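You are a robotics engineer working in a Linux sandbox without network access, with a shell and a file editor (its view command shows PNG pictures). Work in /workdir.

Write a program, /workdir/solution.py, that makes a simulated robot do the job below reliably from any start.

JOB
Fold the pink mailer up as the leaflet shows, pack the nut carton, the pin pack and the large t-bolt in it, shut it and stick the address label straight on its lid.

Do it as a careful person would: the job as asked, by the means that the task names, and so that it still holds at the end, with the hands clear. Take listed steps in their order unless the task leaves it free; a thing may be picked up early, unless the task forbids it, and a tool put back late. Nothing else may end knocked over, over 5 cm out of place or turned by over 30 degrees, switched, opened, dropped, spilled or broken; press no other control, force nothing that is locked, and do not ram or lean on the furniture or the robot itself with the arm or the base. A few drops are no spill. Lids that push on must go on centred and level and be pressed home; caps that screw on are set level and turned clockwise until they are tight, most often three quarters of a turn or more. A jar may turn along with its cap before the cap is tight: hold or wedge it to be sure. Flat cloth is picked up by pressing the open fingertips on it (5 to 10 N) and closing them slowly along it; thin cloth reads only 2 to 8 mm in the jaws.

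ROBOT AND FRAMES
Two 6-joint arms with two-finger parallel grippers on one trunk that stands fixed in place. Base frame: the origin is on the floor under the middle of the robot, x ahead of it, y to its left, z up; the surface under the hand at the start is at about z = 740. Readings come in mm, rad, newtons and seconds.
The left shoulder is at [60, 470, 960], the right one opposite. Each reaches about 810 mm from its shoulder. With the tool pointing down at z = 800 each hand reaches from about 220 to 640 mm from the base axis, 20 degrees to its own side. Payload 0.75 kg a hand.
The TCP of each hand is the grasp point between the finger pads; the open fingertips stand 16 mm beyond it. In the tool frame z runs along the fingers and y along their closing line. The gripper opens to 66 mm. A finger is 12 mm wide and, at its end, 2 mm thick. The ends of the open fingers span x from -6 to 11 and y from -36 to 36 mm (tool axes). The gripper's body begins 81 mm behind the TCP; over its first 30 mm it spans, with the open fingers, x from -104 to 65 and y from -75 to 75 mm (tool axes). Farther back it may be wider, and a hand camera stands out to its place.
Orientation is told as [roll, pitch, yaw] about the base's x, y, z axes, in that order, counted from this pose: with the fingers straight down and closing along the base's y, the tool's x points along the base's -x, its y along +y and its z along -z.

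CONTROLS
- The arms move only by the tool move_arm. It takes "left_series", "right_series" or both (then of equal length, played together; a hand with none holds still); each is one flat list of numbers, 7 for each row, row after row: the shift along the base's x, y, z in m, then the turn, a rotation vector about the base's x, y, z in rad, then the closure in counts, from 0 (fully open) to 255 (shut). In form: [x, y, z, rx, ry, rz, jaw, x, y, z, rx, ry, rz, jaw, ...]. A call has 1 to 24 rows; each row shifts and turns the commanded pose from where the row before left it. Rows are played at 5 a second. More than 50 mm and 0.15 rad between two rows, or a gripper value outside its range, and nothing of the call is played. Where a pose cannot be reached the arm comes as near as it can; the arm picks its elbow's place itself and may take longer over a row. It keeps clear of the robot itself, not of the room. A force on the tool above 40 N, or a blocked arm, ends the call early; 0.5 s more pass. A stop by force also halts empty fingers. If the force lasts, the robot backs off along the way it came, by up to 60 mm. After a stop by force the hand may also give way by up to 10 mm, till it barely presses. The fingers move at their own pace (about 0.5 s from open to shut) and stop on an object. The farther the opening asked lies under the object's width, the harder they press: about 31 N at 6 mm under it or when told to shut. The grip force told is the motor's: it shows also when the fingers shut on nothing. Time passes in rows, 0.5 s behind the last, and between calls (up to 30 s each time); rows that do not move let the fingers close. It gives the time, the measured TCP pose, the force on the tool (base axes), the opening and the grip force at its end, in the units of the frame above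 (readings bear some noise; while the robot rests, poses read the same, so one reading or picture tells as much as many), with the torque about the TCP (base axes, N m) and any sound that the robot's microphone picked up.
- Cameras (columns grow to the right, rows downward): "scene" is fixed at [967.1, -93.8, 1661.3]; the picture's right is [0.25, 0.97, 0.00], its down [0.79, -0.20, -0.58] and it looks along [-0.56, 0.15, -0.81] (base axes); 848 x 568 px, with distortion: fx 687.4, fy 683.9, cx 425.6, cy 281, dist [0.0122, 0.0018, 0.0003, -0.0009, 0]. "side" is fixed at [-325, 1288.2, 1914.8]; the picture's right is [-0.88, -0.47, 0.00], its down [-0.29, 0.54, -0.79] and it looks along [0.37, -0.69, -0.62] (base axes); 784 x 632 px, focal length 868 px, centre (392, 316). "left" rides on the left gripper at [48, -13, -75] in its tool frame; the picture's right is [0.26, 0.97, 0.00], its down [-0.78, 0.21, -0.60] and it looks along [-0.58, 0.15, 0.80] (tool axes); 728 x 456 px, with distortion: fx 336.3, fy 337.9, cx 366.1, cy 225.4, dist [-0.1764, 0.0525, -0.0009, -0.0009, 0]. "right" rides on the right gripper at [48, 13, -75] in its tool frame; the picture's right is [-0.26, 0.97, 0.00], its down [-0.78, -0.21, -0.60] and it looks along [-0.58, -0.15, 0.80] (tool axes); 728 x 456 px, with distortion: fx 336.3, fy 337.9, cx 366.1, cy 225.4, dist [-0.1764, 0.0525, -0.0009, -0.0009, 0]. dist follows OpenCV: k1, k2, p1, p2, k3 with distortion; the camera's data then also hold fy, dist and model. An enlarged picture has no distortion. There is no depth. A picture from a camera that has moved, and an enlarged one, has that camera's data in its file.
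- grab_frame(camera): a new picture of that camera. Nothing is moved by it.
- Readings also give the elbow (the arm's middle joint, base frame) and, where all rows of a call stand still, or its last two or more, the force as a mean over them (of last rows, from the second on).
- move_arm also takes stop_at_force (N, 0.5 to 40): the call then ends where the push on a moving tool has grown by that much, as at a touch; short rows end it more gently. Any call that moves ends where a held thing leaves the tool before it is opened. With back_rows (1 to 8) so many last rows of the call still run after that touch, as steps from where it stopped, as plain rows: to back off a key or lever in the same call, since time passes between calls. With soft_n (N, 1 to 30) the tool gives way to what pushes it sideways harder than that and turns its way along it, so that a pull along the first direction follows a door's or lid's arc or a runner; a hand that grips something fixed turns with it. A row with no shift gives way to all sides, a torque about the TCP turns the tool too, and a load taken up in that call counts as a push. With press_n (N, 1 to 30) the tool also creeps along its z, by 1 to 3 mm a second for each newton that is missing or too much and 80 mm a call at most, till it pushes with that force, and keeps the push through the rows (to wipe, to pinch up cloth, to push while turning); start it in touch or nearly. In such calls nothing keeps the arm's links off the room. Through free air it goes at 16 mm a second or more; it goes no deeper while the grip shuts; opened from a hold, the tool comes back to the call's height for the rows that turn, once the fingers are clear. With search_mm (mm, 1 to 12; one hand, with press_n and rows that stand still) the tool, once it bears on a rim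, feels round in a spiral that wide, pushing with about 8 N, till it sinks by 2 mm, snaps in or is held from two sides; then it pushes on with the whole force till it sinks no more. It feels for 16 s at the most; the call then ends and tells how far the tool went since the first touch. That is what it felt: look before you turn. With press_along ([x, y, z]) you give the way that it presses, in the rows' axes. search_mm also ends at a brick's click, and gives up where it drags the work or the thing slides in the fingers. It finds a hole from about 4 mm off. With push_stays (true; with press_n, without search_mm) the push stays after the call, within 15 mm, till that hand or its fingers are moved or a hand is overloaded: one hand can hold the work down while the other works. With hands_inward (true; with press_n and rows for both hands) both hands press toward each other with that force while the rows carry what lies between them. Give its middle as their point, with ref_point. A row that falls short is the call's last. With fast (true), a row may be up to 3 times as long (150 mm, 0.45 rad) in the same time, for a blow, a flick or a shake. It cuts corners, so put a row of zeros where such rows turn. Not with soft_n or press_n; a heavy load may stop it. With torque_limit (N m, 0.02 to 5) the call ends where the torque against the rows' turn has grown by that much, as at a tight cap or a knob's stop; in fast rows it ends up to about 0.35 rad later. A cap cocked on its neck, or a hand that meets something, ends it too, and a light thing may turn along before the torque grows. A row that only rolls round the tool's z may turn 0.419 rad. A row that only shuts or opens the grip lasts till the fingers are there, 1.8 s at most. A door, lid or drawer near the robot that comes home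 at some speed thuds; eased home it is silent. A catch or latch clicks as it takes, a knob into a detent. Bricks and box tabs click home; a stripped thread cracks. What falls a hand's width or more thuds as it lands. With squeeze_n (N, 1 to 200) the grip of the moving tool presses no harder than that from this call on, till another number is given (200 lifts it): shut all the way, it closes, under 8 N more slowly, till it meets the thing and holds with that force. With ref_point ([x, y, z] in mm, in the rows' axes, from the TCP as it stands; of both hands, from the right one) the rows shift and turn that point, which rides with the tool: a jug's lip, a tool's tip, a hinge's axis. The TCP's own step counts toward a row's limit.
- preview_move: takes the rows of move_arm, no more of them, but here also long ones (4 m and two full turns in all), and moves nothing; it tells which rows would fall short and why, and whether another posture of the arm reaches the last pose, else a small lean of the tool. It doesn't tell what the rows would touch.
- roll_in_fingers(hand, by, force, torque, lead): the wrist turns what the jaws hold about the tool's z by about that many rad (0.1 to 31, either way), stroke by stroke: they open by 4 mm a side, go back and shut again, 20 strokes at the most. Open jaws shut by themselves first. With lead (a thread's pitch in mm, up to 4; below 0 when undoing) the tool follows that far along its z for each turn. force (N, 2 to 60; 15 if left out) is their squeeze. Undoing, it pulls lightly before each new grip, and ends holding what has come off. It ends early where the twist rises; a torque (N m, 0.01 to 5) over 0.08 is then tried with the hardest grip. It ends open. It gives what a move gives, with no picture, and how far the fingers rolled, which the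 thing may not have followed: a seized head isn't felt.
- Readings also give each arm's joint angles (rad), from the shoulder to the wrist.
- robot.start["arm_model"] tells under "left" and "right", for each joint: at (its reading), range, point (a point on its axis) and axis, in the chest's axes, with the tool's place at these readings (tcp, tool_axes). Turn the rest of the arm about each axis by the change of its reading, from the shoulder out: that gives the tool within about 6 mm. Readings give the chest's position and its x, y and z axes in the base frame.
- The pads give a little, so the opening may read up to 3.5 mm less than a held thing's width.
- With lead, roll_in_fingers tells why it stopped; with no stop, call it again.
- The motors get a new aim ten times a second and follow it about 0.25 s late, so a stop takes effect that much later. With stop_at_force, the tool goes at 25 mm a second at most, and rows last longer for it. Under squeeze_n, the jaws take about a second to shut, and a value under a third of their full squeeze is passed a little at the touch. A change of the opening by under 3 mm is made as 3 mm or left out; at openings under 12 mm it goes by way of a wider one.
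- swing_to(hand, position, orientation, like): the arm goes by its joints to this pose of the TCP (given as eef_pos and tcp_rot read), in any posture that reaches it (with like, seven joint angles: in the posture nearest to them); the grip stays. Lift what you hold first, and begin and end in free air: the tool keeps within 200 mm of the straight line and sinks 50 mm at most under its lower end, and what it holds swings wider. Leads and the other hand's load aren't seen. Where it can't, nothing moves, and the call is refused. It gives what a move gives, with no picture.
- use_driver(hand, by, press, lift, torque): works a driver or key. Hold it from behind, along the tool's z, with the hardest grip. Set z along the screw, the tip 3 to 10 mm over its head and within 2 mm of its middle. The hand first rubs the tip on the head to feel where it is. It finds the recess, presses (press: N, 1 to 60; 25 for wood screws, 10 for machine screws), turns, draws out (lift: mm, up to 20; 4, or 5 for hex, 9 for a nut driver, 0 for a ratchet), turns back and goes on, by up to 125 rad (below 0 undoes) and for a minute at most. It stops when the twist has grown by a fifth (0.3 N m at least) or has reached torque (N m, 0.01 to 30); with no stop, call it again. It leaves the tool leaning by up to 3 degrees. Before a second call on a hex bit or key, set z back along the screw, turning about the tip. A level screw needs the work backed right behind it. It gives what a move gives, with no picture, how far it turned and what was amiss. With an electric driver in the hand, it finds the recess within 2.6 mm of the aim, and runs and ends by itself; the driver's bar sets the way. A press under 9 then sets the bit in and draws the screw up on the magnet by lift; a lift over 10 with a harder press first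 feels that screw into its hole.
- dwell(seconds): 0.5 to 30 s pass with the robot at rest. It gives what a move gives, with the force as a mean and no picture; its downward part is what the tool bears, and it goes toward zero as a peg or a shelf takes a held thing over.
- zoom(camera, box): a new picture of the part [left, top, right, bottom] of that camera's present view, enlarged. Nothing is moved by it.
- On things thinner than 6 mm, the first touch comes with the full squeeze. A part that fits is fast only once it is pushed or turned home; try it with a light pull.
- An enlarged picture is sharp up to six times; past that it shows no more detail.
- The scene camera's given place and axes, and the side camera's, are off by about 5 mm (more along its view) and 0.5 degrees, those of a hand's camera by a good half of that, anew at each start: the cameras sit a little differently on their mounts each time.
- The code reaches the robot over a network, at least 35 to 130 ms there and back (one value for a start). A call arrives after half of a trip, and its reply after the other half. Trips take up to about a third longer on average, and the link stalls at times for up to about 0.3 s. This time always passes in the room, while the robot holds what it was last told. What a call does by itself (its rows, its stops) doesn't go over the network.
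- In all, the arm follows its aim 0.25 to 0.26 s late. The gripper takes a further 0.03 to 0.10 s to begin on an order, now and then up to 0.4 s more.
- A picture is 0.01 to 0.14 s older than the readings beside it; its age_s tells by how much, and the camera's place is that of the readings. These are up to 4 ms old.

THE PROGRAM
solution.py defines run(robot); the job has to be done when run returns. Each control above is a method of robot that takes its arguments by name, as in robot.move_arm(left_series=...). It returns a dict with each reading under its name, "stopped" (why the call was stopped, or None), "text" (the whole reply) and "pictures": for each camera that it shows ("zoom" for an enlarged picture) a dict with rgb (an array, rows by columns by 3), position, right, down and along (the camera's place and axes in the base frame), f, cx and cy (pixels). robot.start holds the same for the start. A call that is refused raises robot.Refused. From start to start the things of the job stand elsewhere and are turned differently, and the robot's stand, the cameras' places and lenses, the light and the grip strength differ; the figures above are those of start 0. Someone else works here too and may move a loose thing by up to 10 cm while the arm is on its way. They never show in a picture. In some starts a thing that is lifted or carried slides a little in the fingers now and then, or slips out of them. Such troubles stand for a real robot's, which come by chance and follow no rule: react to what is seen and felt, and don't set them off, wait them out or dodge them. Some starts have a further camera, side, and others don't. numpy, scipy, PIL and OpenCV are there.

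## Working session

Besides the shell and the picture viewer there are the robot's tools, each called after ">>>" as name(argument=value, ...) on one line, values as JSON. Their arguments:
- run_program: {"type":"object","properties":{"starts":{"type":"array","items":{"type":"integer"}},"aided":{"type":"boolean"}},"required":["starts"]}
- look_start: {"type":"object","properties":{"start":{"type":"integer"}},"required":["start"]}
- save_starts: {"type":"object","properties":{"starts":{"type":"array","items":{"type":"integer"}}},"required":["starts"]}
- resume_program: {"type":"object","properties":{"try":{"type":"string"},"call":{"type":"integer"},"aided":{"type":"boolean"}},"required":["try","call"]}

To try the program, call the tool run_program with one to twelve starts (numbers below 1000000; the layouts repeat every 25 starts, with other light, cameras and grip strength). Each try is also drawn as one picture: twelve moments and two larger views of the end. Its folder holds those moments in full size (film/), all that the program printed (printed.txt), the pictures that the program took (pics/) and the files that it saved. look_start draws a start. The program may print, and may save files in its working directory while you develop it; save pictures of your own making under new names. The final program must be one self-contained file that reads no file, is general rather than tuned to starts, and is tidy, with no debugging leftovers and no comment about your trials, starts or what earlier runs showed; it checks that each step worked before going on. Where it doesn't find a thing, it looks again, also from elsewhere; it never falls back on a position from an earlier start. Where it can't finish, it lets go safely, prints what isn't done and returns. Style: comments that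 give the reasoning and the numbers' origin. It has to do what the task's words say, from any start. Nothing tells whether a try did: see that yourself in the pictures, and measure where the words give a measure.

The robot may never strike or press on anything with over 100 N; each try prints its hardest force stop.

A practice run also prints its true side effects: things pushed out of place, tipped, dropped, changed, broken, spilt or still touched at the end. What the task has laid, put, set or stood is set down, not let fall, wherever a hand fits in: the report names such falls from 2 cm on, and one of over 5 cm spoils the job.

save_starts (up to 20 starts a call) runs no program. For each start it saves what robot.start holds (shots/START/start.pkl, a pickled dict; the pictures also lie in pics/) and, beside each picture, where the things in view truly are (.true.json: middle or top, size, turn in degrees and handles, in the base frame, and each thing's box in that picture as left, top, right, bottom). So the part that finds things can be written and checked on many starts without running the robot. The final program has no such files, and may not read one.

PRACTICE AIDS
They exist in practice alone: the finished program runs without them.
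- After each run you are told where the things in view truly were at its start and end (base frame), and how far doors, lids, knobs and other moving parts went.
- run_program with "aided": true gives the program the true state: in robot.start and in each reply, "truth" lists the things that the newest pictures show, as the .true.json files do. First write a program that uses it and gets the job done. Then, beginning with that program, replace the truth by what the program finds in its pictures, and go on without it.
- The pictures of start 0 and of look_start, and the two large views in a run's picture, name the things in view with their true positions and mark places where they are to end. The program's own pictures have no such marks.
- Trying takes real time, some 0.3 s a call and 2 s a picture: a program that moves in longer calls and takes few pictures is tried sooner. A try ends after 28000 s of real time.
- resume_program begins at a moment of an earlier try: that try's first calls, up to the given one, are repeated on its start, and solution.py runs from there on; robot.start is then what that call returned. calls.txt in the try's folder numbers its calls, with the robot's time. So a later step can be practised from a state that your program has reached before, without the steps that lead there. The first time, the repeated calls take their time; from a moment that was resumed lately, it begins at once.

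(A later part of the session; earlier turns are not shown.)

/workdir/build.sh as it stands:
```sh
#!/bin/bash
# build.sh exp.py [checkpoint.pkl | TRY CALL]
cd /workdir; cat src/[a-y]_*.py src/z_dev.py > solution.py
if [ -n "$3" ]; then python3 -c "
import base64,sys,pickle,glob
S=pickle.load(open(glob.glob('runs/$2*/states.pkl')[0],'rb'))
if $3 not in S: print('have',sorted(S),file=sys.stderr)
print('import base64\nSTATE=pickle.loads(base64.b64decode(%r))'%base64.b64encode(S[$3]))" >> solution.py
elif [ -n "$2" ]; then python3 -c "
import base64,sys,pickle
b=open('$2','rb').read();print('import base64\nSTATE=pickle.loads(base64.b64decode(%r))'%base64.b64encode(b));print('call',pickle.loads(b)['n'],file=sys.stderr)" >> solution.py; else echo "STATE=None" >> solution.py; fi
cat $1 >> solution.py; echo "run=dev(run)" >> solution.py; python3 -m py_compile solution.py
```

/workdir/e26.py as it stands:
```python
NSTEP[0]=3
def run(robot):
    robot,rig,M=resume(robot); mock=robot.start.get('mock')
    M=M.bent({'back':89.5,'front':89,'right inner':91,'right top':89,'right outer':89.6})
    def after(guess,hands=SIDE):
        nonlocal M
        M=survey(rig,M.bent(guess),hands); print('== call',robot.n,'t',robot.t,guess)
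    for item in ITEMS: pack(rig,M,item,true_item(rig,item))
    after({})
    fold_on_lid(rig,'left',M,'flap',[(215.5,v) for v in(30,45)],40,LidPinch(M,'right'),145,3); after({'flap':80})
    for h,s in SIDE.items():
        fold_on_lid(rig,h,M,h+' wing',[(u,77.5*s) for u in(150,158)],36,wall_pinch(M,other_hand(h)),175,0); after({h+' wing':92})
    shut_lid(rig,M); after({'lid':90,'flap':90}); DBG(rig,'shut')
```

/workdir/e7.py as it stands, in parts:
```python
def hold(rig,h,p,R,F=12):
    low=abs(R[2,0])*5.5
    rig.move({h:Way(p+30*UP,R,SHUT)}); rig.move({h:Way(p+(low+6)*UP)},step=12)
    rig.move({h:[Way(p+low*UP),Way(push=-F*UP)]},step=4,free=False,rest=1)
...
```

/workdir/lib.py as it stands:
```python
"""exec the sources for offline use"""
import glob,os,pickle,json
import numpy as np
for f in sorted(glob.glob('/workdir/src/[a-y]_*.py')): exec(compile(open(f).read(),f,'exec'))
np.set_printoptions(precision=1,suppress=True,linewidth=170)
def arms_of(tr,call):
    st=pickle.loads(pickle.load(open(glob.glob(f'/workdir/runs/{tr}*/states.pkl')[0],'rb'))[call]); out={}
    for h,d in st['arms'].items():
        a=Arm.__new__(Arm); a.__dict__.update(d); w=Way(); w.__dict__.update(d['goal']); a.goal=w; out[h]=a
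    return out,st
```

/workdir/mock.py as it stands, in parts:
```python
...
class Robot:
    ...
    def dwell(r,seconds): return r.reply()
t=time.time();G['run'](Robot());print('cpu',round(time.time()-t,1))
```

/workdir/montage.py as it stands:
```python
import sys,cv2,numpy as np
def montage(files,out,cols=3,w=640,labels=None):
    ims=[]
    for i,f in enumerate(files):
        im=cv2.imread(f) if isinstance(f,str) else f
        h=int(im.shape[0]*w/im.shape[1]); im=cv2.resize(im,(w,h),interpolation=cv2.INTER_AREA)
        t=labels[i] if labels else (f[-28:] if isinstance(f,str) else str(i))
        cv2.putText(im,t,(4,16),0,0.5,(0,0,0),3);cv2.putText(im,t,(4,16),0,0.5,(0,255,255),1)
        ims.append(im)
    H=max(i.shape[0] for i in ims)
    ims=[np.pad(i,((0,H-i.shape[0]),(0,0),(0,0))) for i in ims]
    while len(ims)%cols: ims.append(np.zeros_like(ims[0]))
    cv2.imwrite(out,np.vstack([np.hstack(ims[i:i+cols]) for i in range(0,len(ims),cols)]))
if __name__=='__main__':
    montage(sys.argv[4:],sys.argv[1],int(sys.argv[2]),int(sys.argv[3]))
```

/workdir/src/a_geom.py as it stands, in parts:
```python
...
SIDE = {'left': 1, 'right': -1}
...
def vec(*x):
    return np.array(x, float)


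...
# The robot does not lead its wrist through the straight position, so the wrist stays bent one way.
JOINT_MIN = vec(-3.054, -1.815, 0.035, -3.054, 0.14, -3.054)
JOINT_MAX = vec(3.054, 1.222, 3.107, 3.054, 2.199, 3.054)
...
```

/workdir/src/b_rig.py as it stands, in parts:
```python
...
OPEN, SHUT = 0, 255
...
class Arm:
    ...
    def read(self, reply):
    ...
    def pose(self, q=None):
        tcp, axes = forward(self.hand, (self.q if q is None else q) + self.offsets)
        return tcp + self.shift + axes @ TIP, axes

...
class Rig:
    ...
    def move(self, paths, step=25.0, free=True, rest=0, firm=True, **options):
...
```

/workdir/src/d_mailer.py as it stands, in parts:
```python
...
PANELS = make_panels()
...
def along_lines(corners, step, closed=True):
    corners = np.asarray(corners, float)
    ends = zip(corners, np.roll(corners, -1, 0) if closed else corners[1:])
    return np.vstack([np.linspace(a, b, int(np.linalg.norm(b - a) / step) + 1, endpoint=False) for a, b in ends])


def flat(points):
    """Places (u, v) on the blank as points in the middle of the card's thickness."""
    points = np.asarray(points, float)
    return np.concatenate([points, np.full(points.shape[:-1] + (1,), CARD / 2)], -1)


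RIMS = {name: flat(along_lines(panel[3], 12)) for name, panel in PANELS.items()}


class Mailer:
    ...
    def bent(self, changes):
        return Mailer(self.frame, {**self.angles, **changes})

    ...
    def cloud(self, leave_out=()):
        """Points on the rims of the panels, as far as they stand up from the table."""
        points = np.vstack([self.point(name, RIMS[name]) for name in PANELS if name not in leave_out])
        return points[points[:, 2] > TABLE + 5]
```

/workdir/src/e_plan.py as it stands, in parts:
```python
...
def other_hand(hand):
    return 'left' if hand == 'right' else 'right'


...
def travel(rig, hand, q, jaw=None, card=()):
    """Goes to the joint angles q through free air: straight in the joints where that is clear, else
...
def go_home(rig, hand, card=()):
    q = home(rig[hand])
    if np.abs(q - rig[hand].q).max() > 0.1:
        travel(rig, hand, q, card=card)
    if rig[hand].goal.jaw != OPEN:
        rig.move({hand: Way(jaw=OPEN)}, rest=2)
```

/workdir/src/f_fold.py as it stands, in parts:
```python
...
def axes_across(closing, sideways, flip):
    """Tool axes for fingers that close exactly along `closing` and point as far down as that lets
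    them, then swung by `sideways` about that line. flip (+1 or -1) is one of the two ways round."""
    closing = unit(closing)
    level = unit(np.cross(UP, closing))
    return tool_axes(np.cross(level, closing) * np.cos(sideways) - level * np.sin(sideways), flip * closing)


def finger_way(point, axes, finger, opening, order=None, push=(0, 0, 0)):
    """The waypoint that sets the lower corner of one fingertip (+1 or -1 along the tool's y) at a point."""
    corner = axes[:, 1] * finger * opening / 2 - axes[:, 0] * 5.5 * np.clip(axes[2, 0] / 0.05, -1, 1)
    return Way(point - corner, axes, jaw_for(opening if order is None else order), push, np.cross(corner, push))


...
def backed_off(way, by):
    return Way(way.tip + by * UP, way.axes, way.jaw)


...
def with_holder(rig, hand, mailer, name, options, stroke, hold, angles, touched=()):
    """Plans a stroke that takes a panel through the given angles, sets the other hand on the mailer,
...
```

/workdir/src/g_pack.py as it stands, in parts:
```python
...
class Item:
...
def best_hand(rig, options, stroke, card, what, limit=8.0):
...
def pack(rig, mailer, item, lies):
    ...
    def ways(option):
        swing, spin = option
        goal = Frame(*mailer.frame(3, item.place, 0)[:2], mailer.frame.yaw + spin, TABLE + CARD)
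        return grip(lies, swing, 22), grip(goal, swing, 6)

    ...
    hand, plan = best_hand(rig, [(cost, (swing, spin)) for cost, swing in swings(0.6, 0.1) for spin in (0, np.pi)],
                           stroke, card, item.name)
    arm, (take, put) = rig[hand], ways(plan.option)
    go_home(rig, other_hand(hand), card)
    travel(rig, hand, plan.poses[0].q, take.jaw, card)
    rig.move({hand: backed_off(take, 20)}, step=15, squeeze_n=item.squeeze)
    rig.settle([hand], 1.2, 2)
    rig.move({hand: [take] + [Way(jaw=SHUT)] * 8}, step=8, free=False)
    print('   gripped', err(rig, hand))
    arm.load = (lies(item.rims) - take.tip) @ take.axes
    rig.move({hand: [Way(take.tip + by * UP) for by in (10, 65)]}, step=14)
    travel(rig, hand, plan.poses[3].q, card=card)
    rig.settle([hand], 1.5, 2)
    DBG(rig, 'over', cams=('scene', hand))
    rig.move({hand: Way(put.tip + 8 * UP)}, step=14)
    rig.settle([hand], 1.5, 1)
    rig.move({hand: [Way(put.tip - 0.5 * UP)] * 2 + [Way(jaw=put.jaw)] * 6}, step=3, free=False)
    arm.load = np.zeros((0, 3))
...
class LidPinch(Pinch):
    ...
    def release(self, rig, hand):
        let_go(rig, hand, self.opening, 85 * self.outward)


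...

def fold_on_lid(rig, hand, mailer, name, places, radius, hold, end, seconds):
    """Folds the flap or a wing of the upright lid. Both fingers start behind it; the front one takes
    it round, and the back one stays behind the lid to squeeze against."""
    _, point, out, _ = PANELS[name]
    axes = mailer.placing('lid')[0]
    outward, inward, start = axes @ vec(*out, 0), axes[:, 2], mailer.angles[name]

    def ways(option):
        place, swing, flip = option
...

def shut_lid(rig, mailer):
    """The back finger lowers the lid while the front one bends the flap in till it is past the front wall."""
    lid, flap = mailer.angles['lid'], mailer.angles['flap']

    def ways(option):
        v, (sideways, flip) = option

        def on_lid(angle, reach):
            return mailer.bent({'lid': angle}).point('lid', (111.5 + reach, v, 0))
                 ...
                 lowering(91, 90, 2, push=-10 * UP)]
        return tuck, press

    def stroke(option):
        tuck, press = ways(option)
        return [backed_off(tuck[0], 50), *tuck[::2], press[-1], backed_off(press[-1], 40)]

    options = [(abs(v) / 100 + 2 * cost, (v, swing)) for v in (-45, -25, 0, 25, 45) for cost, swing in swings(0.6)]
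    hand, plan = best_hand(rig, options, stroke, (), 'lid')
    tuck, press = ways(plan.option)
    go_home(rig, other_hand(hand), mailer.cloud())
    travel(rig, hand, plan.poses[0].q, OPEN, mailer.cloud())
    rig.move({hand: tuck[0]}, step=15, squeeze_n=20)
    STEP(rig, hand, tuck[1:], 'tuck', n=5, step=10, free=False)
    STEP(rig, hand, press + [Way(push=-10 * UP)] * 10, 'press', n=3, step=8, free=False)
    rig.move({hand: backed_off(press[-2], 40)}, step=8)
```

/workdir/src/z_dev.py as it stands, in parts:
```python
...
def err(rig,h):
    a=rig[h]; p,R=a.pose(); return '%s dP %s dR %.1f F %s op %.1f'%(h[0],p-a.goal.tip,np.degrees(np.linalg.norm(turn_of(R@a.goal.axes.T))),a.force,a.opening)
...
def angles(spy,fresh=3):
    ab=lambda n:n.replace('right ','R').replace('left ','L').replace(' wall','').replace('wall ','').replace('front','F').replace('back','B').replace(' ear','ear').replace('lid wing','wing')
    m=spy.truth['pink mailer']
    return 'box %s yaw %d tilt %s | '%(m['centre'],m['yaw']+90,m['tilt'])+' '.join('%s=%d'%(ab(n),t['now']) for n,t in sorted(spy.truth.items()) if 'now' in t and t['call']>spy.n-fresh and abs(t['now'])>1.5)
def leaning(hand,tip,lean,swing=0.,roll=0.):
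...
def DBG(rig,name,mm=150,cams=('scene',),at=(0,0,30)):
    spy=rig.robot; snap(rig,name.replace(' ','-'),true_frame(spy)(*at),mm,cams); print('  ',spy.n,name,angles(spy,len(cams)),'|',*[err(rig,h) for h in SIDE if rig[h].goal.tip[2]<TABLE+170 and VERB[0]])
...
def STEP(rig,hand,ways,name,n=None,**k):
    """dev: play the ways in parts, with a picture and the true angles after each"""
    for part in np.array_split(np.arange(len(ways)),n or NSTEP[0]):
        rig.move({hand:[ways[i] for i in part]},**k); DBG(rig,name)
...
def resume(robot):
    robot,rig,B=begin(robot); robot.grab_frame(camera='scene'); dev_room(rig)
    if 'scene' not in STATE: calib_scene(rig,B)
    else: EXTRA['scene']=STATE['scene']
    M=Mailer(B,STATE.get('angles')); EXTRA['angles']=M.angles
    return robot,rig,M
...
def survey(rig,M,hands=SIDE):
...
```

```bash
cd /workdir && head -12 runs/039_start0/printed.txt | cut -c1-260; python3 -c "
from lib import *
A,st=arms_of('039',580); a=A['left']; print(np.round(a.q,3).tolist(), a.pose()[0])
"; R=runs/039_start0; ls $R/s_*; python3 montage.py v/a.png 3 560 $R/s_*over_left.jpg $R/s_*put_left.jpg && echo ok
```

```text
plan nut carton left [-0.0, 1.0, 3.14] 0.05
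   gripped l dP [-4.4  2.6 -2.6] dR 0.6 F [-1.9  0.5  3.7] op 29.6
   519 over box [365.0, 5.0, 742.0] yaw -9 tilt 1 | B=89 F=89 LBear=89 LFear=89 Linner=88 Louter=89 Ltop=91 lid=-1 Rinner=91 Rtop=89 | l dP [-2.7  3.  -7.1] dR 1.5 F [ 1.6 -1.2 -5.1] op 29.6
   524 put box [373.0, 7.0, 741.0] yaw -12 tilt 0 | B=89 F=89 LFear=89 Linner=88 Louter=89 Ltop=91 RBear=89 RFear=89 Rinner=91 Router=89 Rtop=89 | l dP [ 1.8 -2.8  2.7] dR 0.8 F [-1.7  3.2  1.7] op 35.6
plan pin pack left [-0.1, 1.0, 3.14] 0.95
   gripped l dP [-1.   0.9 -0.9] dR 0.3 F [-1.1 -0.5  3.5] op 19.6
   539 over box [373.0, 7.0, 741.0] yaw -12 tilt 0 | B=89 F=89 Ltop=91 RBear=89 RFear=89 Rinner=91 Router=89 Rtop=89 | l dP [ 1.4  1.2 -3.1] dR 0.4 F [  7.8 -13.   -1.7] op 19.6
   544 put box [372.0, 5.0, 741.0] yaw -12 tilt 0 | B=89 F=89 LFear=89 Linner=88 RBear=89 Rinner=91 Router=89 Rtop=89 | l dP [ 0.7 -3.8  3.6] dR 1.0 F [-2.5  5.2  2.9] op 25.4
plan large t-bolt left [-0.0, 1.0, 3.14] 0.57
   gripped l dP [-0.7  0.  -0.2] dR 0.3 F [ 2.1 -0.7  4.5] op 14.8
   558 over box [372.0, 5.0, 741.0] yaw -12 tilt 0 | B=89 F=89 LBear=89 LFear=89 Linner=88 Louter=89 Ltop=91 | l dP [-0.4  1.9 -2.7] dR 1.0 F [ 5.4 -8.1 -4.4] op 14.8
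   563 put box [371.0, 6.0, 741.0] yaw -11 tilt 0 | B=89 F=89 LBear=89 LFear=89 Linner=88 Louter=89 Ltop=91 RFear=89 Rinner=91 Router=89 | l dP [ 1.6 -3.2  2.6] dR 0.9 F [-2.3  3.5  1.6] op 21.8
[0.723, 0.986, 0.236, 0.325, 1.761, 2.19] [458.3  22.8 980.5]
runs/039_start0/s_518_over_scene.jpg
runs/039_start0/s_519_over_left.jpg
runs/039_start0/s_523_put_scene.jpg
runs/039_start0/s_524_put_left.jpg
runs/039_start0/s_538_over_scene.jpg
runs/039_start0/s_539_over_left.jpg
runs/039_start0/s_543_put_scene.jpg
runs/039_start0/s_544_put_left.jpg
runs/039_start0/s_557_over_scene.jpg
runs/039_start0/s_558_over_left.jpg
runs/039_start0/s_562_put_scene.jpg
runs/039_start0/s_563_put_left.jpg
ok
```

View /workdir/v/a.png

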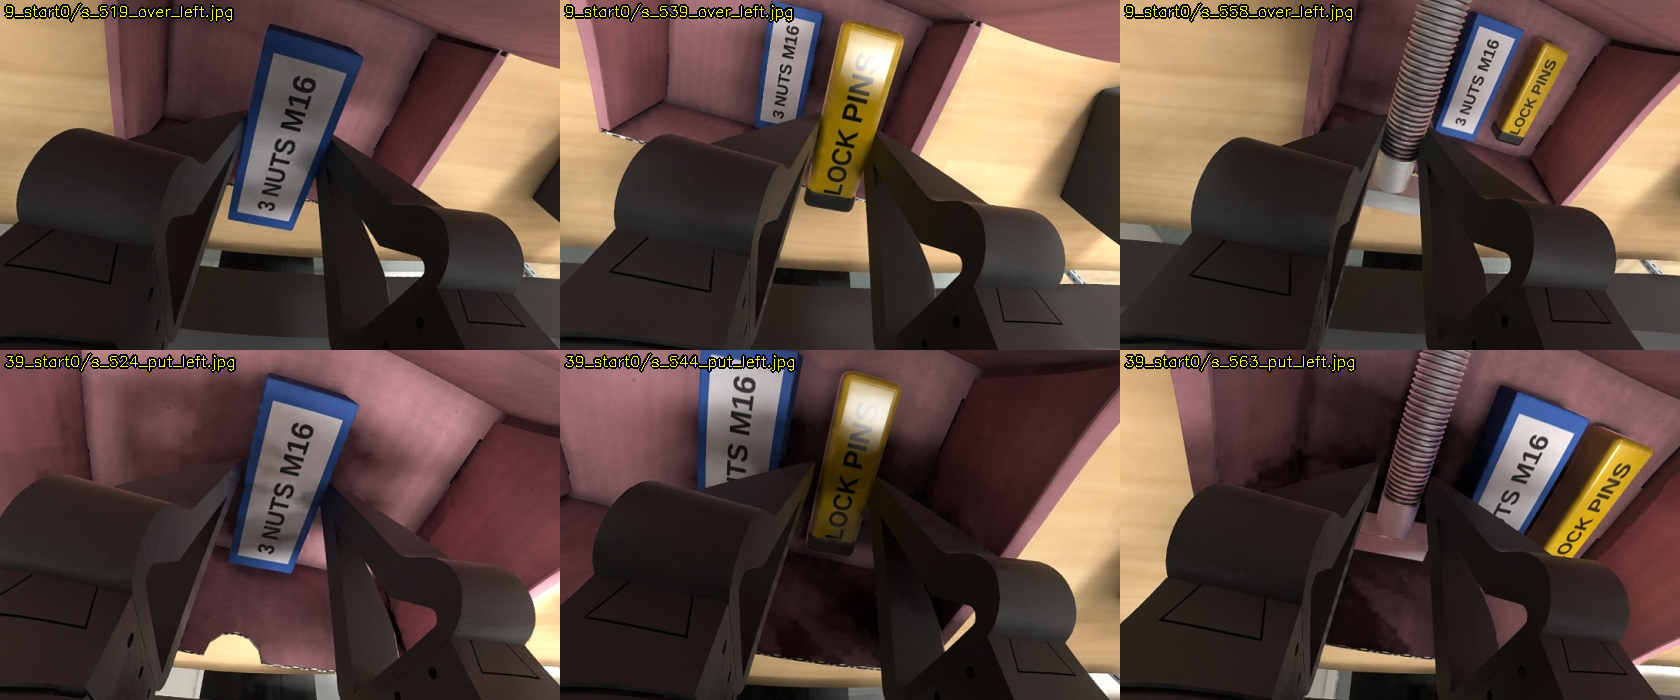

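```bash
cd /workdir && python3 - <<'EOF'
p='/workdir/src/d_mailer.py'; s=open(p).read()
s=s.replace("""RIMS = {name: flat(along_lines(panel[3], 12)) for name, panel in PANELS.items()}
""","""def inside(outline, step, margin):
    \"\"\"A grid of places that lie within an outline by the margin at least.\"\"\"
    outline = np.array(outline, np.float32)
    low, high = outline.min(0) + margin, outline.max(0) - margin
    us, vs = (np.linspace(a, b, max(int((b - a) / step), 0) + 2) for a, b in zip(low, high))
    return np.reshape([(u, v) for u in us for v in vs if cv2.pointPolygonTest(outline, (u, v), True) > margin - 0.1], (-1, 2))


RIMS = {name: flat(np.vstack([along_lines(panel[3], 12), inside(panel[3], 22, 17)])) for name, panel in PANELS.items()}
""")
open(p,'w').write(s)
p='/workdir/src/a_geom.py'; s=open(p).read()
s=s.replace("JOINT_MIN = vec(-3.054, -1.815, 0.035,","JOINT_MIN = vec(-3.054, -1.815, 0.33,")
open(p,'w').write(s)
p='/workdir/src/g_pack.py'; s=open(p).read()
s=s.replace("""    print('   gripped', err(rig, hand))
""","""    print('   gripped', err(rig, hand))
""")
open(p,'w').write(s)
EOF
sed -i "s/for k,v in d.items():\n            if k=='goal'/XX/" src/z_dev.py; ./build.sh e26.py 037 506 && python3 mock.py | grep -v " box " | cut -c1-200
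```

```text
plan nut carton left [-0.2, 1.0, 3.14] 0.09
   gripped l dP [ 1.4  1.7 -2. ] dR 0.3 F [0. 0. 0.] op 0.0
plan pin pack left [-0.2, 1.0, 3.14] 0.98
   gripped l dP [ 2.1 -0.8 -2.2] dR 0.3 F [0. 0. 0.] op 0.0
plan large t-bolt left [-0.1, 1.0, 3.14] 0.68
   gripped l dP [ 0.8  0.1 -2.8] dR 0.1 F [0. 0. 0.] op 0.0
== call 555 t 115.0 {}
plan flap ([215.5, 30.0, 0.4, 1.0], 0.61) ([172.0, -58.0, 1.1, 1.0], 0.21)
== call 576 t 162.89999999999998 {'flap': 80}
plan left wing ([150.0, 77.5, -0.0, -1.0], 0.23) ([-10.0, -117.5, 0.4, -1.0], 2.13)
== call 597 t 209.99999999999994 {'left wing': 92}
plan right wing ([150.0, -77.5, 0.6, 1.0], 0.55) ([-10.0, 117.5, -0.6, -1.0], 2.67)
== call 616 t 250.0999999999999 {'right wing': 92}
plan lid right [0.0, -0.2, -1.0] 0.1
== call 628 t 274.89999999999986 {'lid': 90, 'flap': 90}
last call 628
cpu 3.3
```

>>> resume_program(try="037_start0", call=506, aided=true)

```text
start 0: the program ran to its end; ended at 959 s after 178 calls; force stops 0; side effects: none; picture: runs/040_start0/film.png
truly, at the start (base frame, mm): pink mailer middle [361.0, 2.0, 741.0], turned -93.0 degrees; nut carton middle [427.0, 401.0, 760.0], turned 60.0 degrees; pink mailer inside top [365.0, 2.0, 742.0], turned -93.0 degrees; pin pack middle [395.0, 338.0, 761.0], turned 60.0 degrees; large t-bolt middle [462.0, 461.0, 760.0], turned 60.0 degrees; address label middle [299.0, -318.0, 815.0], turned -76.0 degrees; pink mailer front wall middle [279.0, 7.0, 741.0], turned to 0.0 degrees (shut 90.0, open 0.0); pink mailer right outer wall middle [355.0, -112.0, 741.0], turned to -0.0 degrees (shut 90.0, open 0.0); pink mailer back wall middle [444.0, -2.0, 741.0], turned to -0.0 degrees (shut 90.0, open 0.0); pink mailer right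 front ear middle [275.0, -100.0, 741.0], turned to -0.0 degrees (shut 90.0, open 0.0); pink mailer right wall top middle [353.0, -144.0, 741.0], turned to 0.0 degrees (shut 90.0, open 0.0); pink mailer right back ear middle [436.0, -108.0, 741.0], turned to 0.0 degrees (shut 90.0, open 0.0); pink mailer right inner wall middle [352.0, -174.0, 741.0], turned to 0.0 degrees (shut 90.0, open 0.0); pink mailer left outer wall middle [367.0, 117.0, 741.0], turned to -0.0 degrees (shut 90.0, open 0.0); pink mailer left front ear middle [286.0, 113.0, 741.0], turned to -0.0 degrees (shut 90.0, open 0.0); pink mailer left back ear middle [447.0, 105.0, 741.0], turned to 0.0 degrees (shut 90.0, open 0.0)
truly, at the end (base frame, mm): pink mailer middle [284.0, 27.0, 741.0], turned -94.0 degrees; nut carton middle [293.0, 24.0, 750.0], turned -96.0 degrees; pink mailer inside top [288.0, 27.0, 742.0], turned -94.0 degrees; pin pack middle [289.0, -13.0, 751.0], turned -98.0 degrees; large t-bolt middle [290.0, 64.0, 750.0], turned -93.0 degrees; address label middle [299.0, -318.0, 815.0], turned -76.0 degrees; pink mailer left lid wing middle [320.0, 102.0, 851.0], turned to 88.8 degrees (shut 90.0, open 0.0); label feeder middle [341.0, -308.0, 777.0], turned -76.0 degrees; pink mailer left wall top middle [290.0, 110.0, 799.0], turned to 90.8 degrees (shut 90.0, open 0.0); pink mailer tuck flap middle [308.0, 25.0, 912.0], turned to 66.9 degrees (shut 90.0, open 0.0); pink mailer right lid wing middle [308.0, -53.0, 851.0], turned to 90.2 degrees (shut 90.0, open 0.0); pink mailer left outer wall middle [291.0, 113.0, 770.0], turned to 89.6 degrees (shut 90.0, open 0.0); pink mailer left back ear middle [321.0, 108.0, 769.0], turned to 89.5 degrees (shut 90.0, open 0.0);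 pink mailer left inner wall middle [290.0, 108.0, 770.0], turned to 89.6 degrees (shut 90.0, open 0.0); pink mailer lid middle [335.0, 23.0, 851.0], turned to 4.2 degrees (shut 90.0, open 0.0); pink mailer right wall top middle [278.0, -57.0, 799.0], turned to 89.1 degrees (shut 90.0, open 0.0)
truly, parts that move: pink mailer front wall turns from 90 (shut) to 0 (open) degrees: 0 at the start, 0 to 89.5 on the way, 89.5 at the end; pink mailer right outer wall turns from 90 (shut) to 0 (open) degrees: -0 at the start, -0 to 89.6 on the way, 89.6 at the end; pink mailer back wall turns from 90 (shut) to 0 (open) degrees: -0 at the start, -0 to 91.3 on the way, 91.3 at the end; pink mailer right front ear turns from 90 (shut) to 0 (open) degrees: -0 at the start, -0 to 89.5 on the way, 89.5 at the end; pink mailer right wall top turns from 90 (shut) to 0 (open) degrees: 0 at the start, 0 to 89.4 on the way, 89.1 at the end; pink mailer right back ear turns from 90 (shut) to 0 (open) degrees: 0 at the start, 0 to 89.5 on the way, 89.5 at the end; pink mailer right inner wall turns from 90 (shut) to 0 (open) degrees: 0 at the start, 0 to 91.3 on the way, 91.3 at the end; pink mailer left outer wall turns from 90 (shut) to 0 (open) degrees: -0 at the start, -0 to 89.6 on the way, 89.6 at the end
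Bear=89 Rwing=132 Rtop=89 | l dP [-1.   1.9 -1.1] dR 0.7 F [ 3.6 -4.8  4.9] op 5.5 r dP [ 0.5 -1.5 -2.3] dR 0.6 F [-5.1 -5.5  1.9] op 31.5
   646 right wing box [364.0, 7.0, 741.0] yaw -9 tilt 0 | LBear=89 LFear=89 Linner=88 Lwing=88 Louter=89 Ltop=91 lid=-4 Rwing=170 Rtop=89 tuck flap=81 | l dP [-1.   1.9 -1.1] dR 0.7 F [ 3.7 -5.1  4.5] op 5.5 r dP [-1.1 -0.1 -3.6] dR 0.5 F [-5.6 -3.9  1.4] op 7.8
   seen 656 box [366.0, 7.0, 741.0] yaw -8 tilt 0 | LFear=89 Linner=89 Lwing=88 Louter=89 Ltop=90 Rwing=90 Router=89 Rtop=89 tuck flap=81
== call 658 t 932.7 {'right wing': 92}
plan lid right [0.0, -0.2, -1.0] 0.11
   662 tuck box [366.0, 7.0, 741.0] yaw -8 tilt 0 | B=91 F=89 Linner=89 Lwing=88 Louter=89 Ltop=90 lid=8 Rwing=90 Rtop=89 tuck flap=81 | r dP [ 4.5 -0.6  1.3] dR 0.3 F [ 7.2 11.1 -0.2] op 66.0
   664 tuck box [366.0, 7.0, 741.0] yaw -8 tilt 0 | B=91 F=89 LFear=89 Linner=89 Lwing=88 Ltop=90 lid=24 Rwing=90 Rtop=89 tuck flap=81 | r dP [ 7.  -1.5  5.5] dR 0.6 F [7.2 9.1 0.6] op 66.0
   666 tuck box [322.0, 17.0, 741.0] yaw -11 tilt 0 | B=90 F=89 Linner=89 Lwing=88 Ltop=90 lid=6 Rinner=91 Rwing=90 Rtop=89 tuck flap=99 | r dP [ 4.5  1.3 14.9] dR 1.5 F [3.9 6.5 5.2] op 47.7
   668 tuck box [328.0, 17.0, 741.0] yaw -9 tilt 0 | B=90 F=89 Linner=89 Lwing=88 Ltop=90 lid=19 Rinner=91 Rwing=90 Rtop=89 tuck flap=110 | r dP [ 2.7  2.2 11.3] dR 1.5 F [-1.8 -3.8  7.1] op 44.4
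   670 tuck box [312.0, 17.0, 741.0] yaw -6 tilt 0 | B=91 F=89 Lwing=88 Ltop=90 lid=18 RBear=89 Rinner=91 Rwing=90 Rtop=89 tuck flap=137 | r dP [ 7.  -0.   9.9] dR 1.6 F [1.2 2.5 1.5] op 35.8
   672 press box [301.0, 27.0, 741.0] yaw -4 tilt 0 | B=91 F=89 Lwing=88 Ltop=90 lid=16 RBear=89 Rinner=91 Rwing=90 Rtop=89 tuck flap=102 | r dP [17.  -1.3 14.6] dR 2.5 F [ 2.3 -1.  19.4] op 66.0
   674 press box [301.0, 27.0, 741.0] yaw -4 tilt 0 | B=91 F=89 Lwing=88 Ltop=90 lid=17 RBear=89 Rinner=91 Rwing=90 Rtop=89 tuck flap=102 | r dP [17.4 -1.8 14.5] dR 2.5 F [ 2.4 -2.7 16.5] op 66.0
   676 press box [301.0, 27.0, 741.0] yaw -4 tilt 0 | B=91 F=89 Lwing=88 Ltop=90 lid=17 RBear=89 Rinner=91 Rwing=90 Rtop=89 tuck flap=102 | r dP [17.4 -1.8 14.5] dR 2.5 F [ 1.7 -3.1 16.2] op 66.0
   seen 681 box [284.0, 27.0, 741.0] yaw -4 tilt 0 | LBear=89 LFear=89 Linner=89 Lwing=88 Louter=89 Ltop=90 lid=4 Rwing=90 tuck flap=66
== call 683 t 958.8 {'lid': 90, 'flap': 90}
   684 shut box [284.0, 27.0, 741.0] yaw -4 tilt 0 | LBear=89 LFear=89 Linner=89 Lwing=88 Louter=89 Ltop=90 lid=4 Rwing=90 tuck flap=66 |
last call 684
```

```bash
cd /workdir; cut -c1-250 runs/040_start0/printed.txt | sed 's/LBear=89//;s/LFear=89//;s/RBear=89//;s/RFear=89//;s/[LR]outer=89//g;s/[LR]top=[0-9]*//g;s/[LR]inner=[0-9]*//g;s/  */ /g'
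```

```text
plan nut carton left [-0.2, 1.0, 3.14] 0.09
 gripped l dP [-1.9 2. -1.7] dR 0.3 F [1.2 0.3 4.3] op 29.6
 520 over box [365.0, 5.0, 741.0] yaw -9 tilt 0 | B=89 F=89 | l dP [-0.4 1.9 -3.6] dR 0.9 F [ 4.9 -8.8 -2.8] op 29.6
 525 put box [365.0, 5.0, 741.0] yaw -9 tilt 0 | B=89 F=89 | l dP [ 0.9 -3.4 2.5] dR 0.9 F [-0.7 1.5 1.9] op 35.6
plan pin pack left [-0.2, 1.0, 3.14] 0.98
 gripped l dP [-3.1 1.7 -0.7] dR 0.6 F [-3.7 1. 2.1] op 19.6
 540 over box [365.0, 5.0, 741.0] yaw -9 tilt 0 | B=89 F=89 | l dP [ 0.5 0.9 -3.1] dR 0.7 F [ 7.1 -11. -2.2] op 19.6
 545 put box [365.0, 5.0, 741.0] yaw -9 tilt 0 | B=89 F=89 | l dP [ 0.7 -3.7 3.6] dR 0.8 F [-2.8 5.8 2.1] op 25.6
plan large t-bolt left [-0.1, 1.0, 3.14] 0.68
 gripped l dP [-0.7 -0.5 -0.1] dR 0.3 F [ 2.1 -0.5 4.7] op 14.8
 559 over box [365.0, 5.0, 741.0] yaw -9 tilt 0 | B=89 F=89 | l dP [ 0.4 0.4 -2.3] dR 0.7 F [ 6.3 -9.2 -3.8] op 14.8
 564 put box [365.0, 5.0, 741.0] yaw -9 tilt 0 | B=89 F=89 | l dP [ 2.1 -1.5 2.2] dR 0.7 F [-1.3 2.4 2.1] op 21.8
 seen 570 box [365.0, 5.0, 741.0] yaw -9 tilt 0 | 
== call 574 t 800.5 {}
plan flap ([215.5, 30.0, 0.4, 1.0], 0.61) ([172.0, -58.0, 1.1, 1.0], 0.21)
 586 flap box [363.0, 6.0, 741.0] yaw -7 tilt 0 | B=90 tuck flap=108 | l dP [0.3 1.8 4.9] dR 0.7 F [ 2.8 -0.6 4.2] op 52.4 r dP [-0.9 1.6 -0.5] dR 1.0 F [-1.2 -1.3 2. ] op 1.0
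 588 flap box [365.0, 6.0, 741.0] yaw -9 tilt 0 | B=90 tuck flap=140 | l dP [-3.1 -1.2 5.1] dR 0.5 F [-6.8 6.6 1.9] op 27.5 r dP [-0.2 1. -0.8] dR 0.9 F [-1.8 -1.2 1.1] op 0.9
 590 flap box [365.0, 6.0, 741.0] yaw -8 tilt 0 | B=90 tuck flap=142 | l dP [-1.8 -0.7 5.6] dR 0.4 F [-5. 4.3 1.3] op 25.6 r dP [ 0. 1.2 -0.5] dR 0.9 F [-1.3 -0.8 1.4] op 0.9
 seen 601 box [365.0, 6.0, 741.0] yaw -9 tilt 0 | tuck flap=82
== call 603 t 847.1 {'flap': 80}
plan left wing ([150.0, 77.5, -0.0, -1.0], 0.23) ([-10.0, -117.5, 0.4, -1.0], 1.76)
 615 left wing box [364.0, 3.0, 741.0] yaw -9 tilt 0 | F=89 Lwing=37 | l dP [ 3.9 5.2 -1.3] dR 0.9 F [ 7.2 -0.9 -5.4] op 48.4 r dP [-0.4 -0.6 0. ] dR 0.3 F [2.7 3.5 5.1] op 5.5
 617 left wing box [364.0, 3.0, 741.0] yaw -9 tilt 0 | Lwing=125 | l dP [ 3.1 2.9 -2.6] dR 0.8 F [-5.4 4.5 4.1] op 31.9 r dP [-0.4 -0.6 0. ] dR 0.3 F [3. 3.4 4.4] op 5.5
 619 left wing box [364.0, 2.0, 741.0] yaw -9 tilt 0 | F=89 Lwing=169 lid=-3 | l dP [ 0.9 1.9 -3.1] dR 0.7 F [-6.5 4.8 3.9] op 11.8 r dP [-0.8 -1.3 -0.5] dR 0.4 F [2.4 3.7 4.4] op 5
 seen 630 box [364.0, 3.0, 741.0] yaw -9 tilt 0 | Lwing=88 tuck flap=81
== call 632 t 894.3 {'left wing': 92}
plan right wing ([150.0, -77.5, 0.6, 1.0], 0.55) ([-10.0, 117.5, -0.6, -1.0], 2.8)
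 642 right wing box [364.0, 7.0, 741.0] yaw -9 tilt 0 | F=89 Lwing=88 Rwing=37 | l dP [-1. 1.9 -1.1] dR 0.6 F [ 2.9 -6. 4.2] op 5.5 r dP [ 4.9 -4.4 -1.3] dR 1.1 F [-3.6 -5.6 2.4] o
 644 right wing box [364.0, 7.0, 741.0] yaw -9 tilt 0 | Lwing=88 lid=-2 Rwing=132 | l dP [-1. 1.9 -1.1] dR 0.7 F [ 3.6 -4.8 4.9] op 5.5 r dP [ 0.5 -1.5 -2.3] dR 0.6 F [-5.1 -5.5 1.9
 646 right wing box [364.0, 7.0, 741.0] yaw -9 tilt 0 | Lwing=88 lid=-4 Rwing=170 tuck flap=81 | l dP [-1. 1.9 -1.1] dR 0.7 F [ 3.7 -5.1 4.5] op 5.5 r dP [-1.1 -0.1 -3.6] dR 0.5 F [-5.6 -3.9 
 seen 656 box [366.0, 7.0, 741.0] yaw -8 tilt 0 | Lwing=88 Rwing=90 tuck flap=81
== call 658 t 932.7 {'right wing': 92}
plan lid right [0.0, -0.2, -1.0] 0.11
 662 tuck box [366.0, 7.0, 741.0] yaw -8 tilt 0 | B=91 F=89 Lwing=88 lid=8 Rwing=90 tuck flap=81 | r dP [ 4.5 -0.6 1.3] dR 0.3 F [ 7.2 11.1 -0.2] op 66.0
 664 tuck box [366.0, 7.0, 741.0] yaw -8 tilt 0 | B=91 F=89 Lwing=88 lid=24 Rwing=90 tuck flap=81 | r dP [ 7. -1.5 5.5] dR 0.6 F [7.2 9.1 0.6] op 66.0
 666 tuck box [322.0, 17.0, 741.0] yaw -11 tilt 0 | B=90 F=89 Lwing=88 lid=6 Rwing=90 tuck flap=99 | r dP [ 4.5 1.3 14.9] dR 1.5 F [3.9 6.5 5.2] op 47.7
 668 tuck box [328.0, 17.0, 741.0] yaw -9 tilt 0 | B=90 F=89 Lwing=88 lid=19 Rwing=90 tuck flap=110 | r dP [ 2.7 2.2 11.3] dR 1.5 F [-1.8 -3.8 7.1] op 44.4
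 670 tuck box [312.0, 17.0, 741.0] yaw -6 tilt 0 | B=91 F=89 Lwing=88 lid=18 Rwing=90 tuck flap=137 | r dP [ 7. -0. 9.9] dR 1.6 F [1.2 2.5 1.5] op 35.8
 672 press box [301.0, 27.0, 741.0] yaw -4 tilt 0 | B=91 F=89 Lwing=88 lid=16 Rwing=90 tuck flap=102 | r dP [17. -1.3 14.6] dR 2.5 F [ 2.3 -1. 19.4] op 66.0
 674 press box [301.0, 27.0, 741.0] yaw -4 tilt 0 | B=91 F=89 Lwing=88 lid=17 Rwing=90 tuck flap=102 | r dP [17.4 -1.8 14.5] dR 2.5 F [ 2.4 -2.7 16.5] op 66.0
 676 press box [301.0, 27.0, 741.0] yaw -4 tilt 0 | B=91 F=89 Lwing=88 lid=17 Rwing=90 tuck flap=102 | r dP [17.4 -1.8 14.5] dR 2.5 F [ 1.7 -3.1 16.2] op 66.0
 seen 681 box [284.0, 27.0, 741.0] yaw -4 tilt 0 | Lwing=88 lid=4 Rwing=90 tuck flap=66
== call 683 t 958.8 {'lid': 90, 'flap': 90}
 684 shut box [284.0, 27.0, 741.0] yaw -4 tilt 0 | Lwing=88 lid=4 Rwing=90 tuck flap=66 |
last call 684
```

```bash
cd /workdir; R=runs/040_start0; python3 montage.py v/a.png 3 560 $R/s_66[246]_tuck_scene.jpg $R/h_657_left.jpg $R/h_658_right.jpg $R/s_684* && echo ok; ls $R | grep h_
```

```text
h_574_left.jpg
h_574_right.jpg
h_603_left.jpg
h_603_right.jpg
h_632_left.jpg
h_632_right.jpg
h_658_left.jpg
h_658_right.jpg
h_683_left.jpg
h_683_right.jpg[ WARN:0@0.025] global loadsave.cpp:275 findDecoder imread_('runs/040_start0/h_657_left.jpg'): can't open/read file: check file path/integrity
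Traceback (most recent call last):
  File "/workdir/montage.py", line 15, in <module>
    montage(sys.argv[4:],sys.argv[1],int(sys.argv[2]),int(sys.argv[3]))
    ~~~~~~~^^^^^^^^^^^^^^^^^^^^^^^^^^^^^^^^^^^^^^^^^^^^^^^^^^^^^^^^^^^^
  File "/workdir/montage.py", line 6, in montage
    h=int(im.shape[0]*w/im.shape[1]); im=cv2.resize(im,(w,h),interpolation=cv2.INTER_AREA)
          ^^^^^^^^
AttributeError: 'NoneType' object has no attribute 'shape'
```

```bash
cd /workdir && R=runs/040_start0; python3 montage.py v/a.png 3 560 $R/s_66[246]_tuck_scene.jpg $R/h_658_left.jpg $R/h_658_right.jpg $R/s_684* && echo ok
```

```text
ok
```

View /workdir/v/a.png

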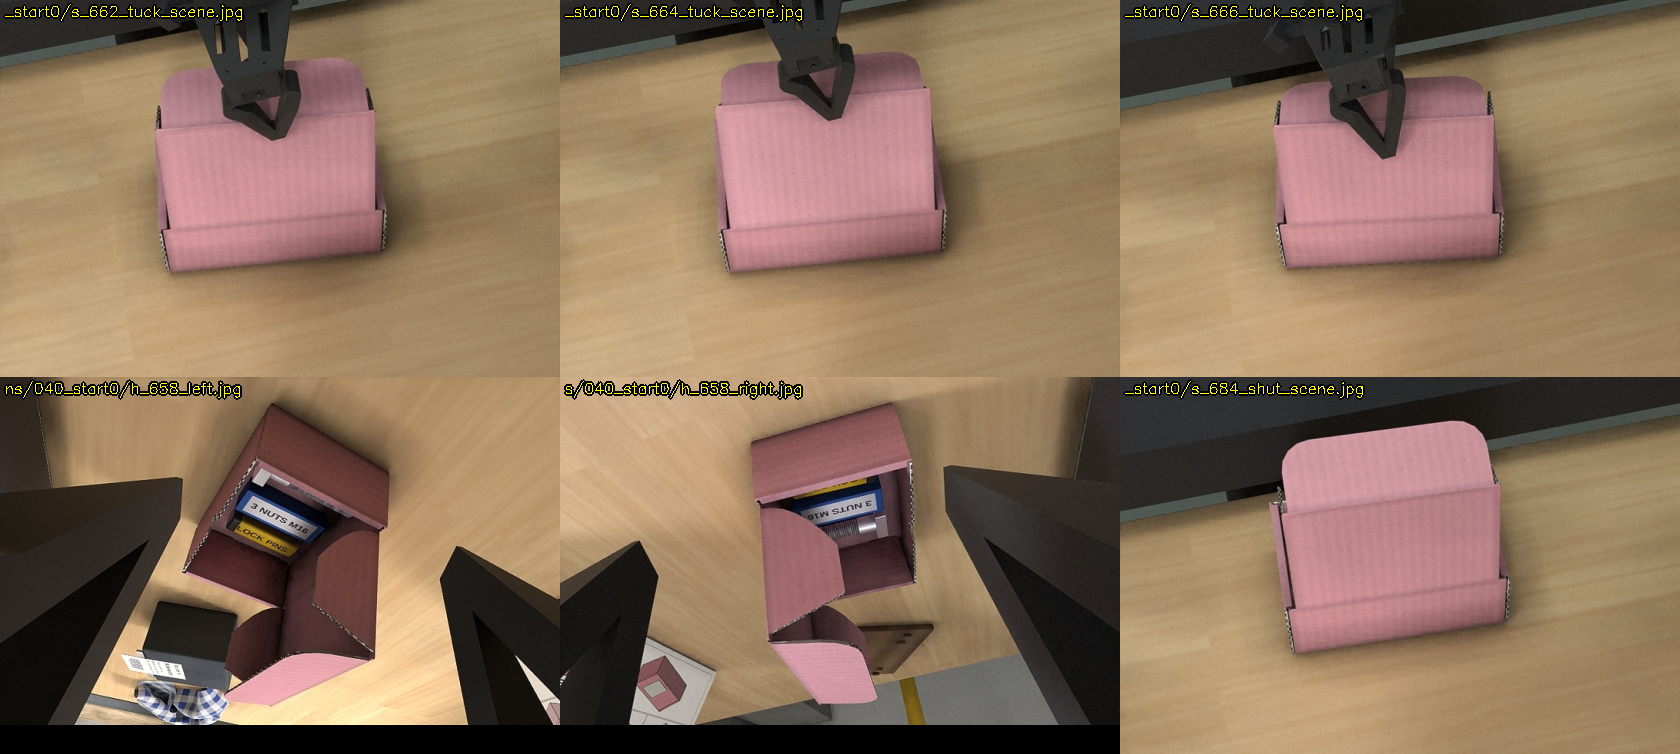

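```bash
cd /workdir && python3 - <<'EOF'
p='/workdir/src/g_pack.py'; s=open(p).read()
s=s.replace('''def fold_on_lid(''','''class Ledge(Press):
    """Holds the box by pressing on the top of a side wall, leaning outward to let the wing pass."""
    force = 16

    def __init__(self, mailer, side):
        super().__init__(mailer, (-30, -10, 10))
        self.touched = [side + part for part in (' outer', ' top', ' inner', ' front ear', ' back ear')] + ['front']

    def options(self):
        return [(0.1 * i + (lean - 0.6) ** 2 + swing ** 2, (u, lean, swing, flip)) for i, u in enumerate(self.spots)
                for lean in (0.5, 0.65, 0.8, 0.95) for swing in (-0.3, 0, 0.3) for flip in (1, -1)]

    def stroke(self, hand, option):
        u, lean, swing, flip = option
        s, frame = SIDE[hand], self.mailer.frame
        axes = axes_across(frame.way(0, s * np.cos(lean), -np.sin(lean)), swing, flip)
        way = finger_way(frame(u, 82.7 * s, 60), axes, 0, 0)
        return [backed_off(way, 40), way]


def fold_on_lid(''')
s=s.replace("def shut_lid(rig, mailer):","def shut_lid(rig, hand, mailer):")
s=s.replace('''    hand, plan = best_hand(rig, options, stroke, (), 'lid')
    tuck, press = ways(plan.option)
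    go_home(rig, other_hand(hand), mailer.cloud())
    travel(rig, hand, plan.poses[0].q, OPEN, mailer.cloud())
''','''    hold = Ledge(mailer, other_hand(hand))
    tuck, press = ways(with_holder(rig, hand, mailer, 'lid', options, stroke, hold, (0, 30, 60), PANELS))
''')
s=s.replace("STEP(rig, hand, tuck[1:], 'tuck', n=5,","STEP(rig, hand, tuck[1:], 'tuck', n=10,")
s=s.replace('''    rig.move({hand: backed_off(press[-2], 40)}, step=8)
''','''    rig.move({hand: backed_off(press[-2], 40)}, step=8)
    DBG(rig, 'off')
    hold.release(rig, other_hand(hand))
''')
open(p,'w').write(s)
p='/workdir/src/z_dev.py'; s=open(p).read()
s=s.replace("""if 'now' in t and t['call']>spy.n-fresh and abs(t['now'])>1.5)""","""if 'now' in t and t['call']>spy.n-fresh and abs(t['now'])>1.5 and not (HIDE[0] and abs(t['now']-90)<2.6 and not any(x in n for x in('lid','flap'))))""")
s+="HIDE=[0]\n"
open(p,'w').write(s)
EOF
cat > e27.py <<'EOF'
HIDE[0]=1
def run(robot):
    robot,rig,M=resume(robot); mock=robot.start.get('mock')
    def after(guess,hands=SIDE):
        nonlocal M
        M=survey(rig,M.bent(guess),hands); print('== call',robot.n,'t',robot.t,guess)
    shut_lid(rig,'right',M); after({'lid':90,'flap':90}); robot.dwell(seconds=20); DBG(rig,'shut')
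EOF
./build.sh e27.py 040 658 && python3 mock.py | grep -v " box " | cut -c1-200
```

```text
Traceback (most recent call last):
  File "/workdir/mock.py", line 29, in <module>
    t=time.time();G['run'](Robot());print('cpu',round(time.time()-t,1))
                  ~~~~~~~~^^^^^^^^^
  File "/workdir/solution.py", line 1382, in run
    try: f(robot)
         ~^^^^^^^
  File "/workdir/solution.py", line 1490, in run
    shut_lid(rig,'right',M); after({'lid':90,'flap':90}); robot.dwell(seconds=20); DBG(rig,'shut')
    ~~~~~~~~^^^^^^^^^^^^^^^
  File "/workdir/solution.py", line 1311, in shut_lid
    tuck, press = ways(with_holder(rig, hand, mailer, 'lid', options, stroke, hold, (0, 30, 60), PANELS))
                       ~~~~~~~~~~~^^^^^^^^^^^^^^^^^^^^^^^^^^^^^^^^^^^^^^^^^^^^^^^^^^^^^^^^^^^^^^^^^^^^^^
  File "/workdir/solution.py", line 855, in with_holder
    work, grip = choose_pair(choices(rig, hand, options, stroke, mailer.cloud([*family(name), *hold.touched, *touched]), count=8),
                                                                 ~~~~~~~~~~~~^^^^^^^^^^^^^^^^^^^^^^^^^^^^^^^^^^^^^^^^^^
  File "/workdir/solution.py", line 542, in cloud
    points = np.vstack([self.point(name, RIMS[name]) for name in PANELS if name not in leave_out])
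ValueError: need at least one array to concatenate
```

```bash
cd /workdir && sed -i "s/stroke, hold, (0, 30, 60), PANELS))/stroke, hold, (0, 30, 60), list(PANELS)[1:]))/" src/g_pack.py && ./build.sh e27.py 040 658 && python3 mock.py | grep -v " box " | cut -c1-200
```

```text
plan lid ([0.0, -0.2, -1.0], 0.11) ([-30.0, 0.95, -0.3, 1.0], 0.59)
== call 685 t 47.19999999999999 {'lid': 90, 'flap': 90}
last call 686
cpu 0.8
```

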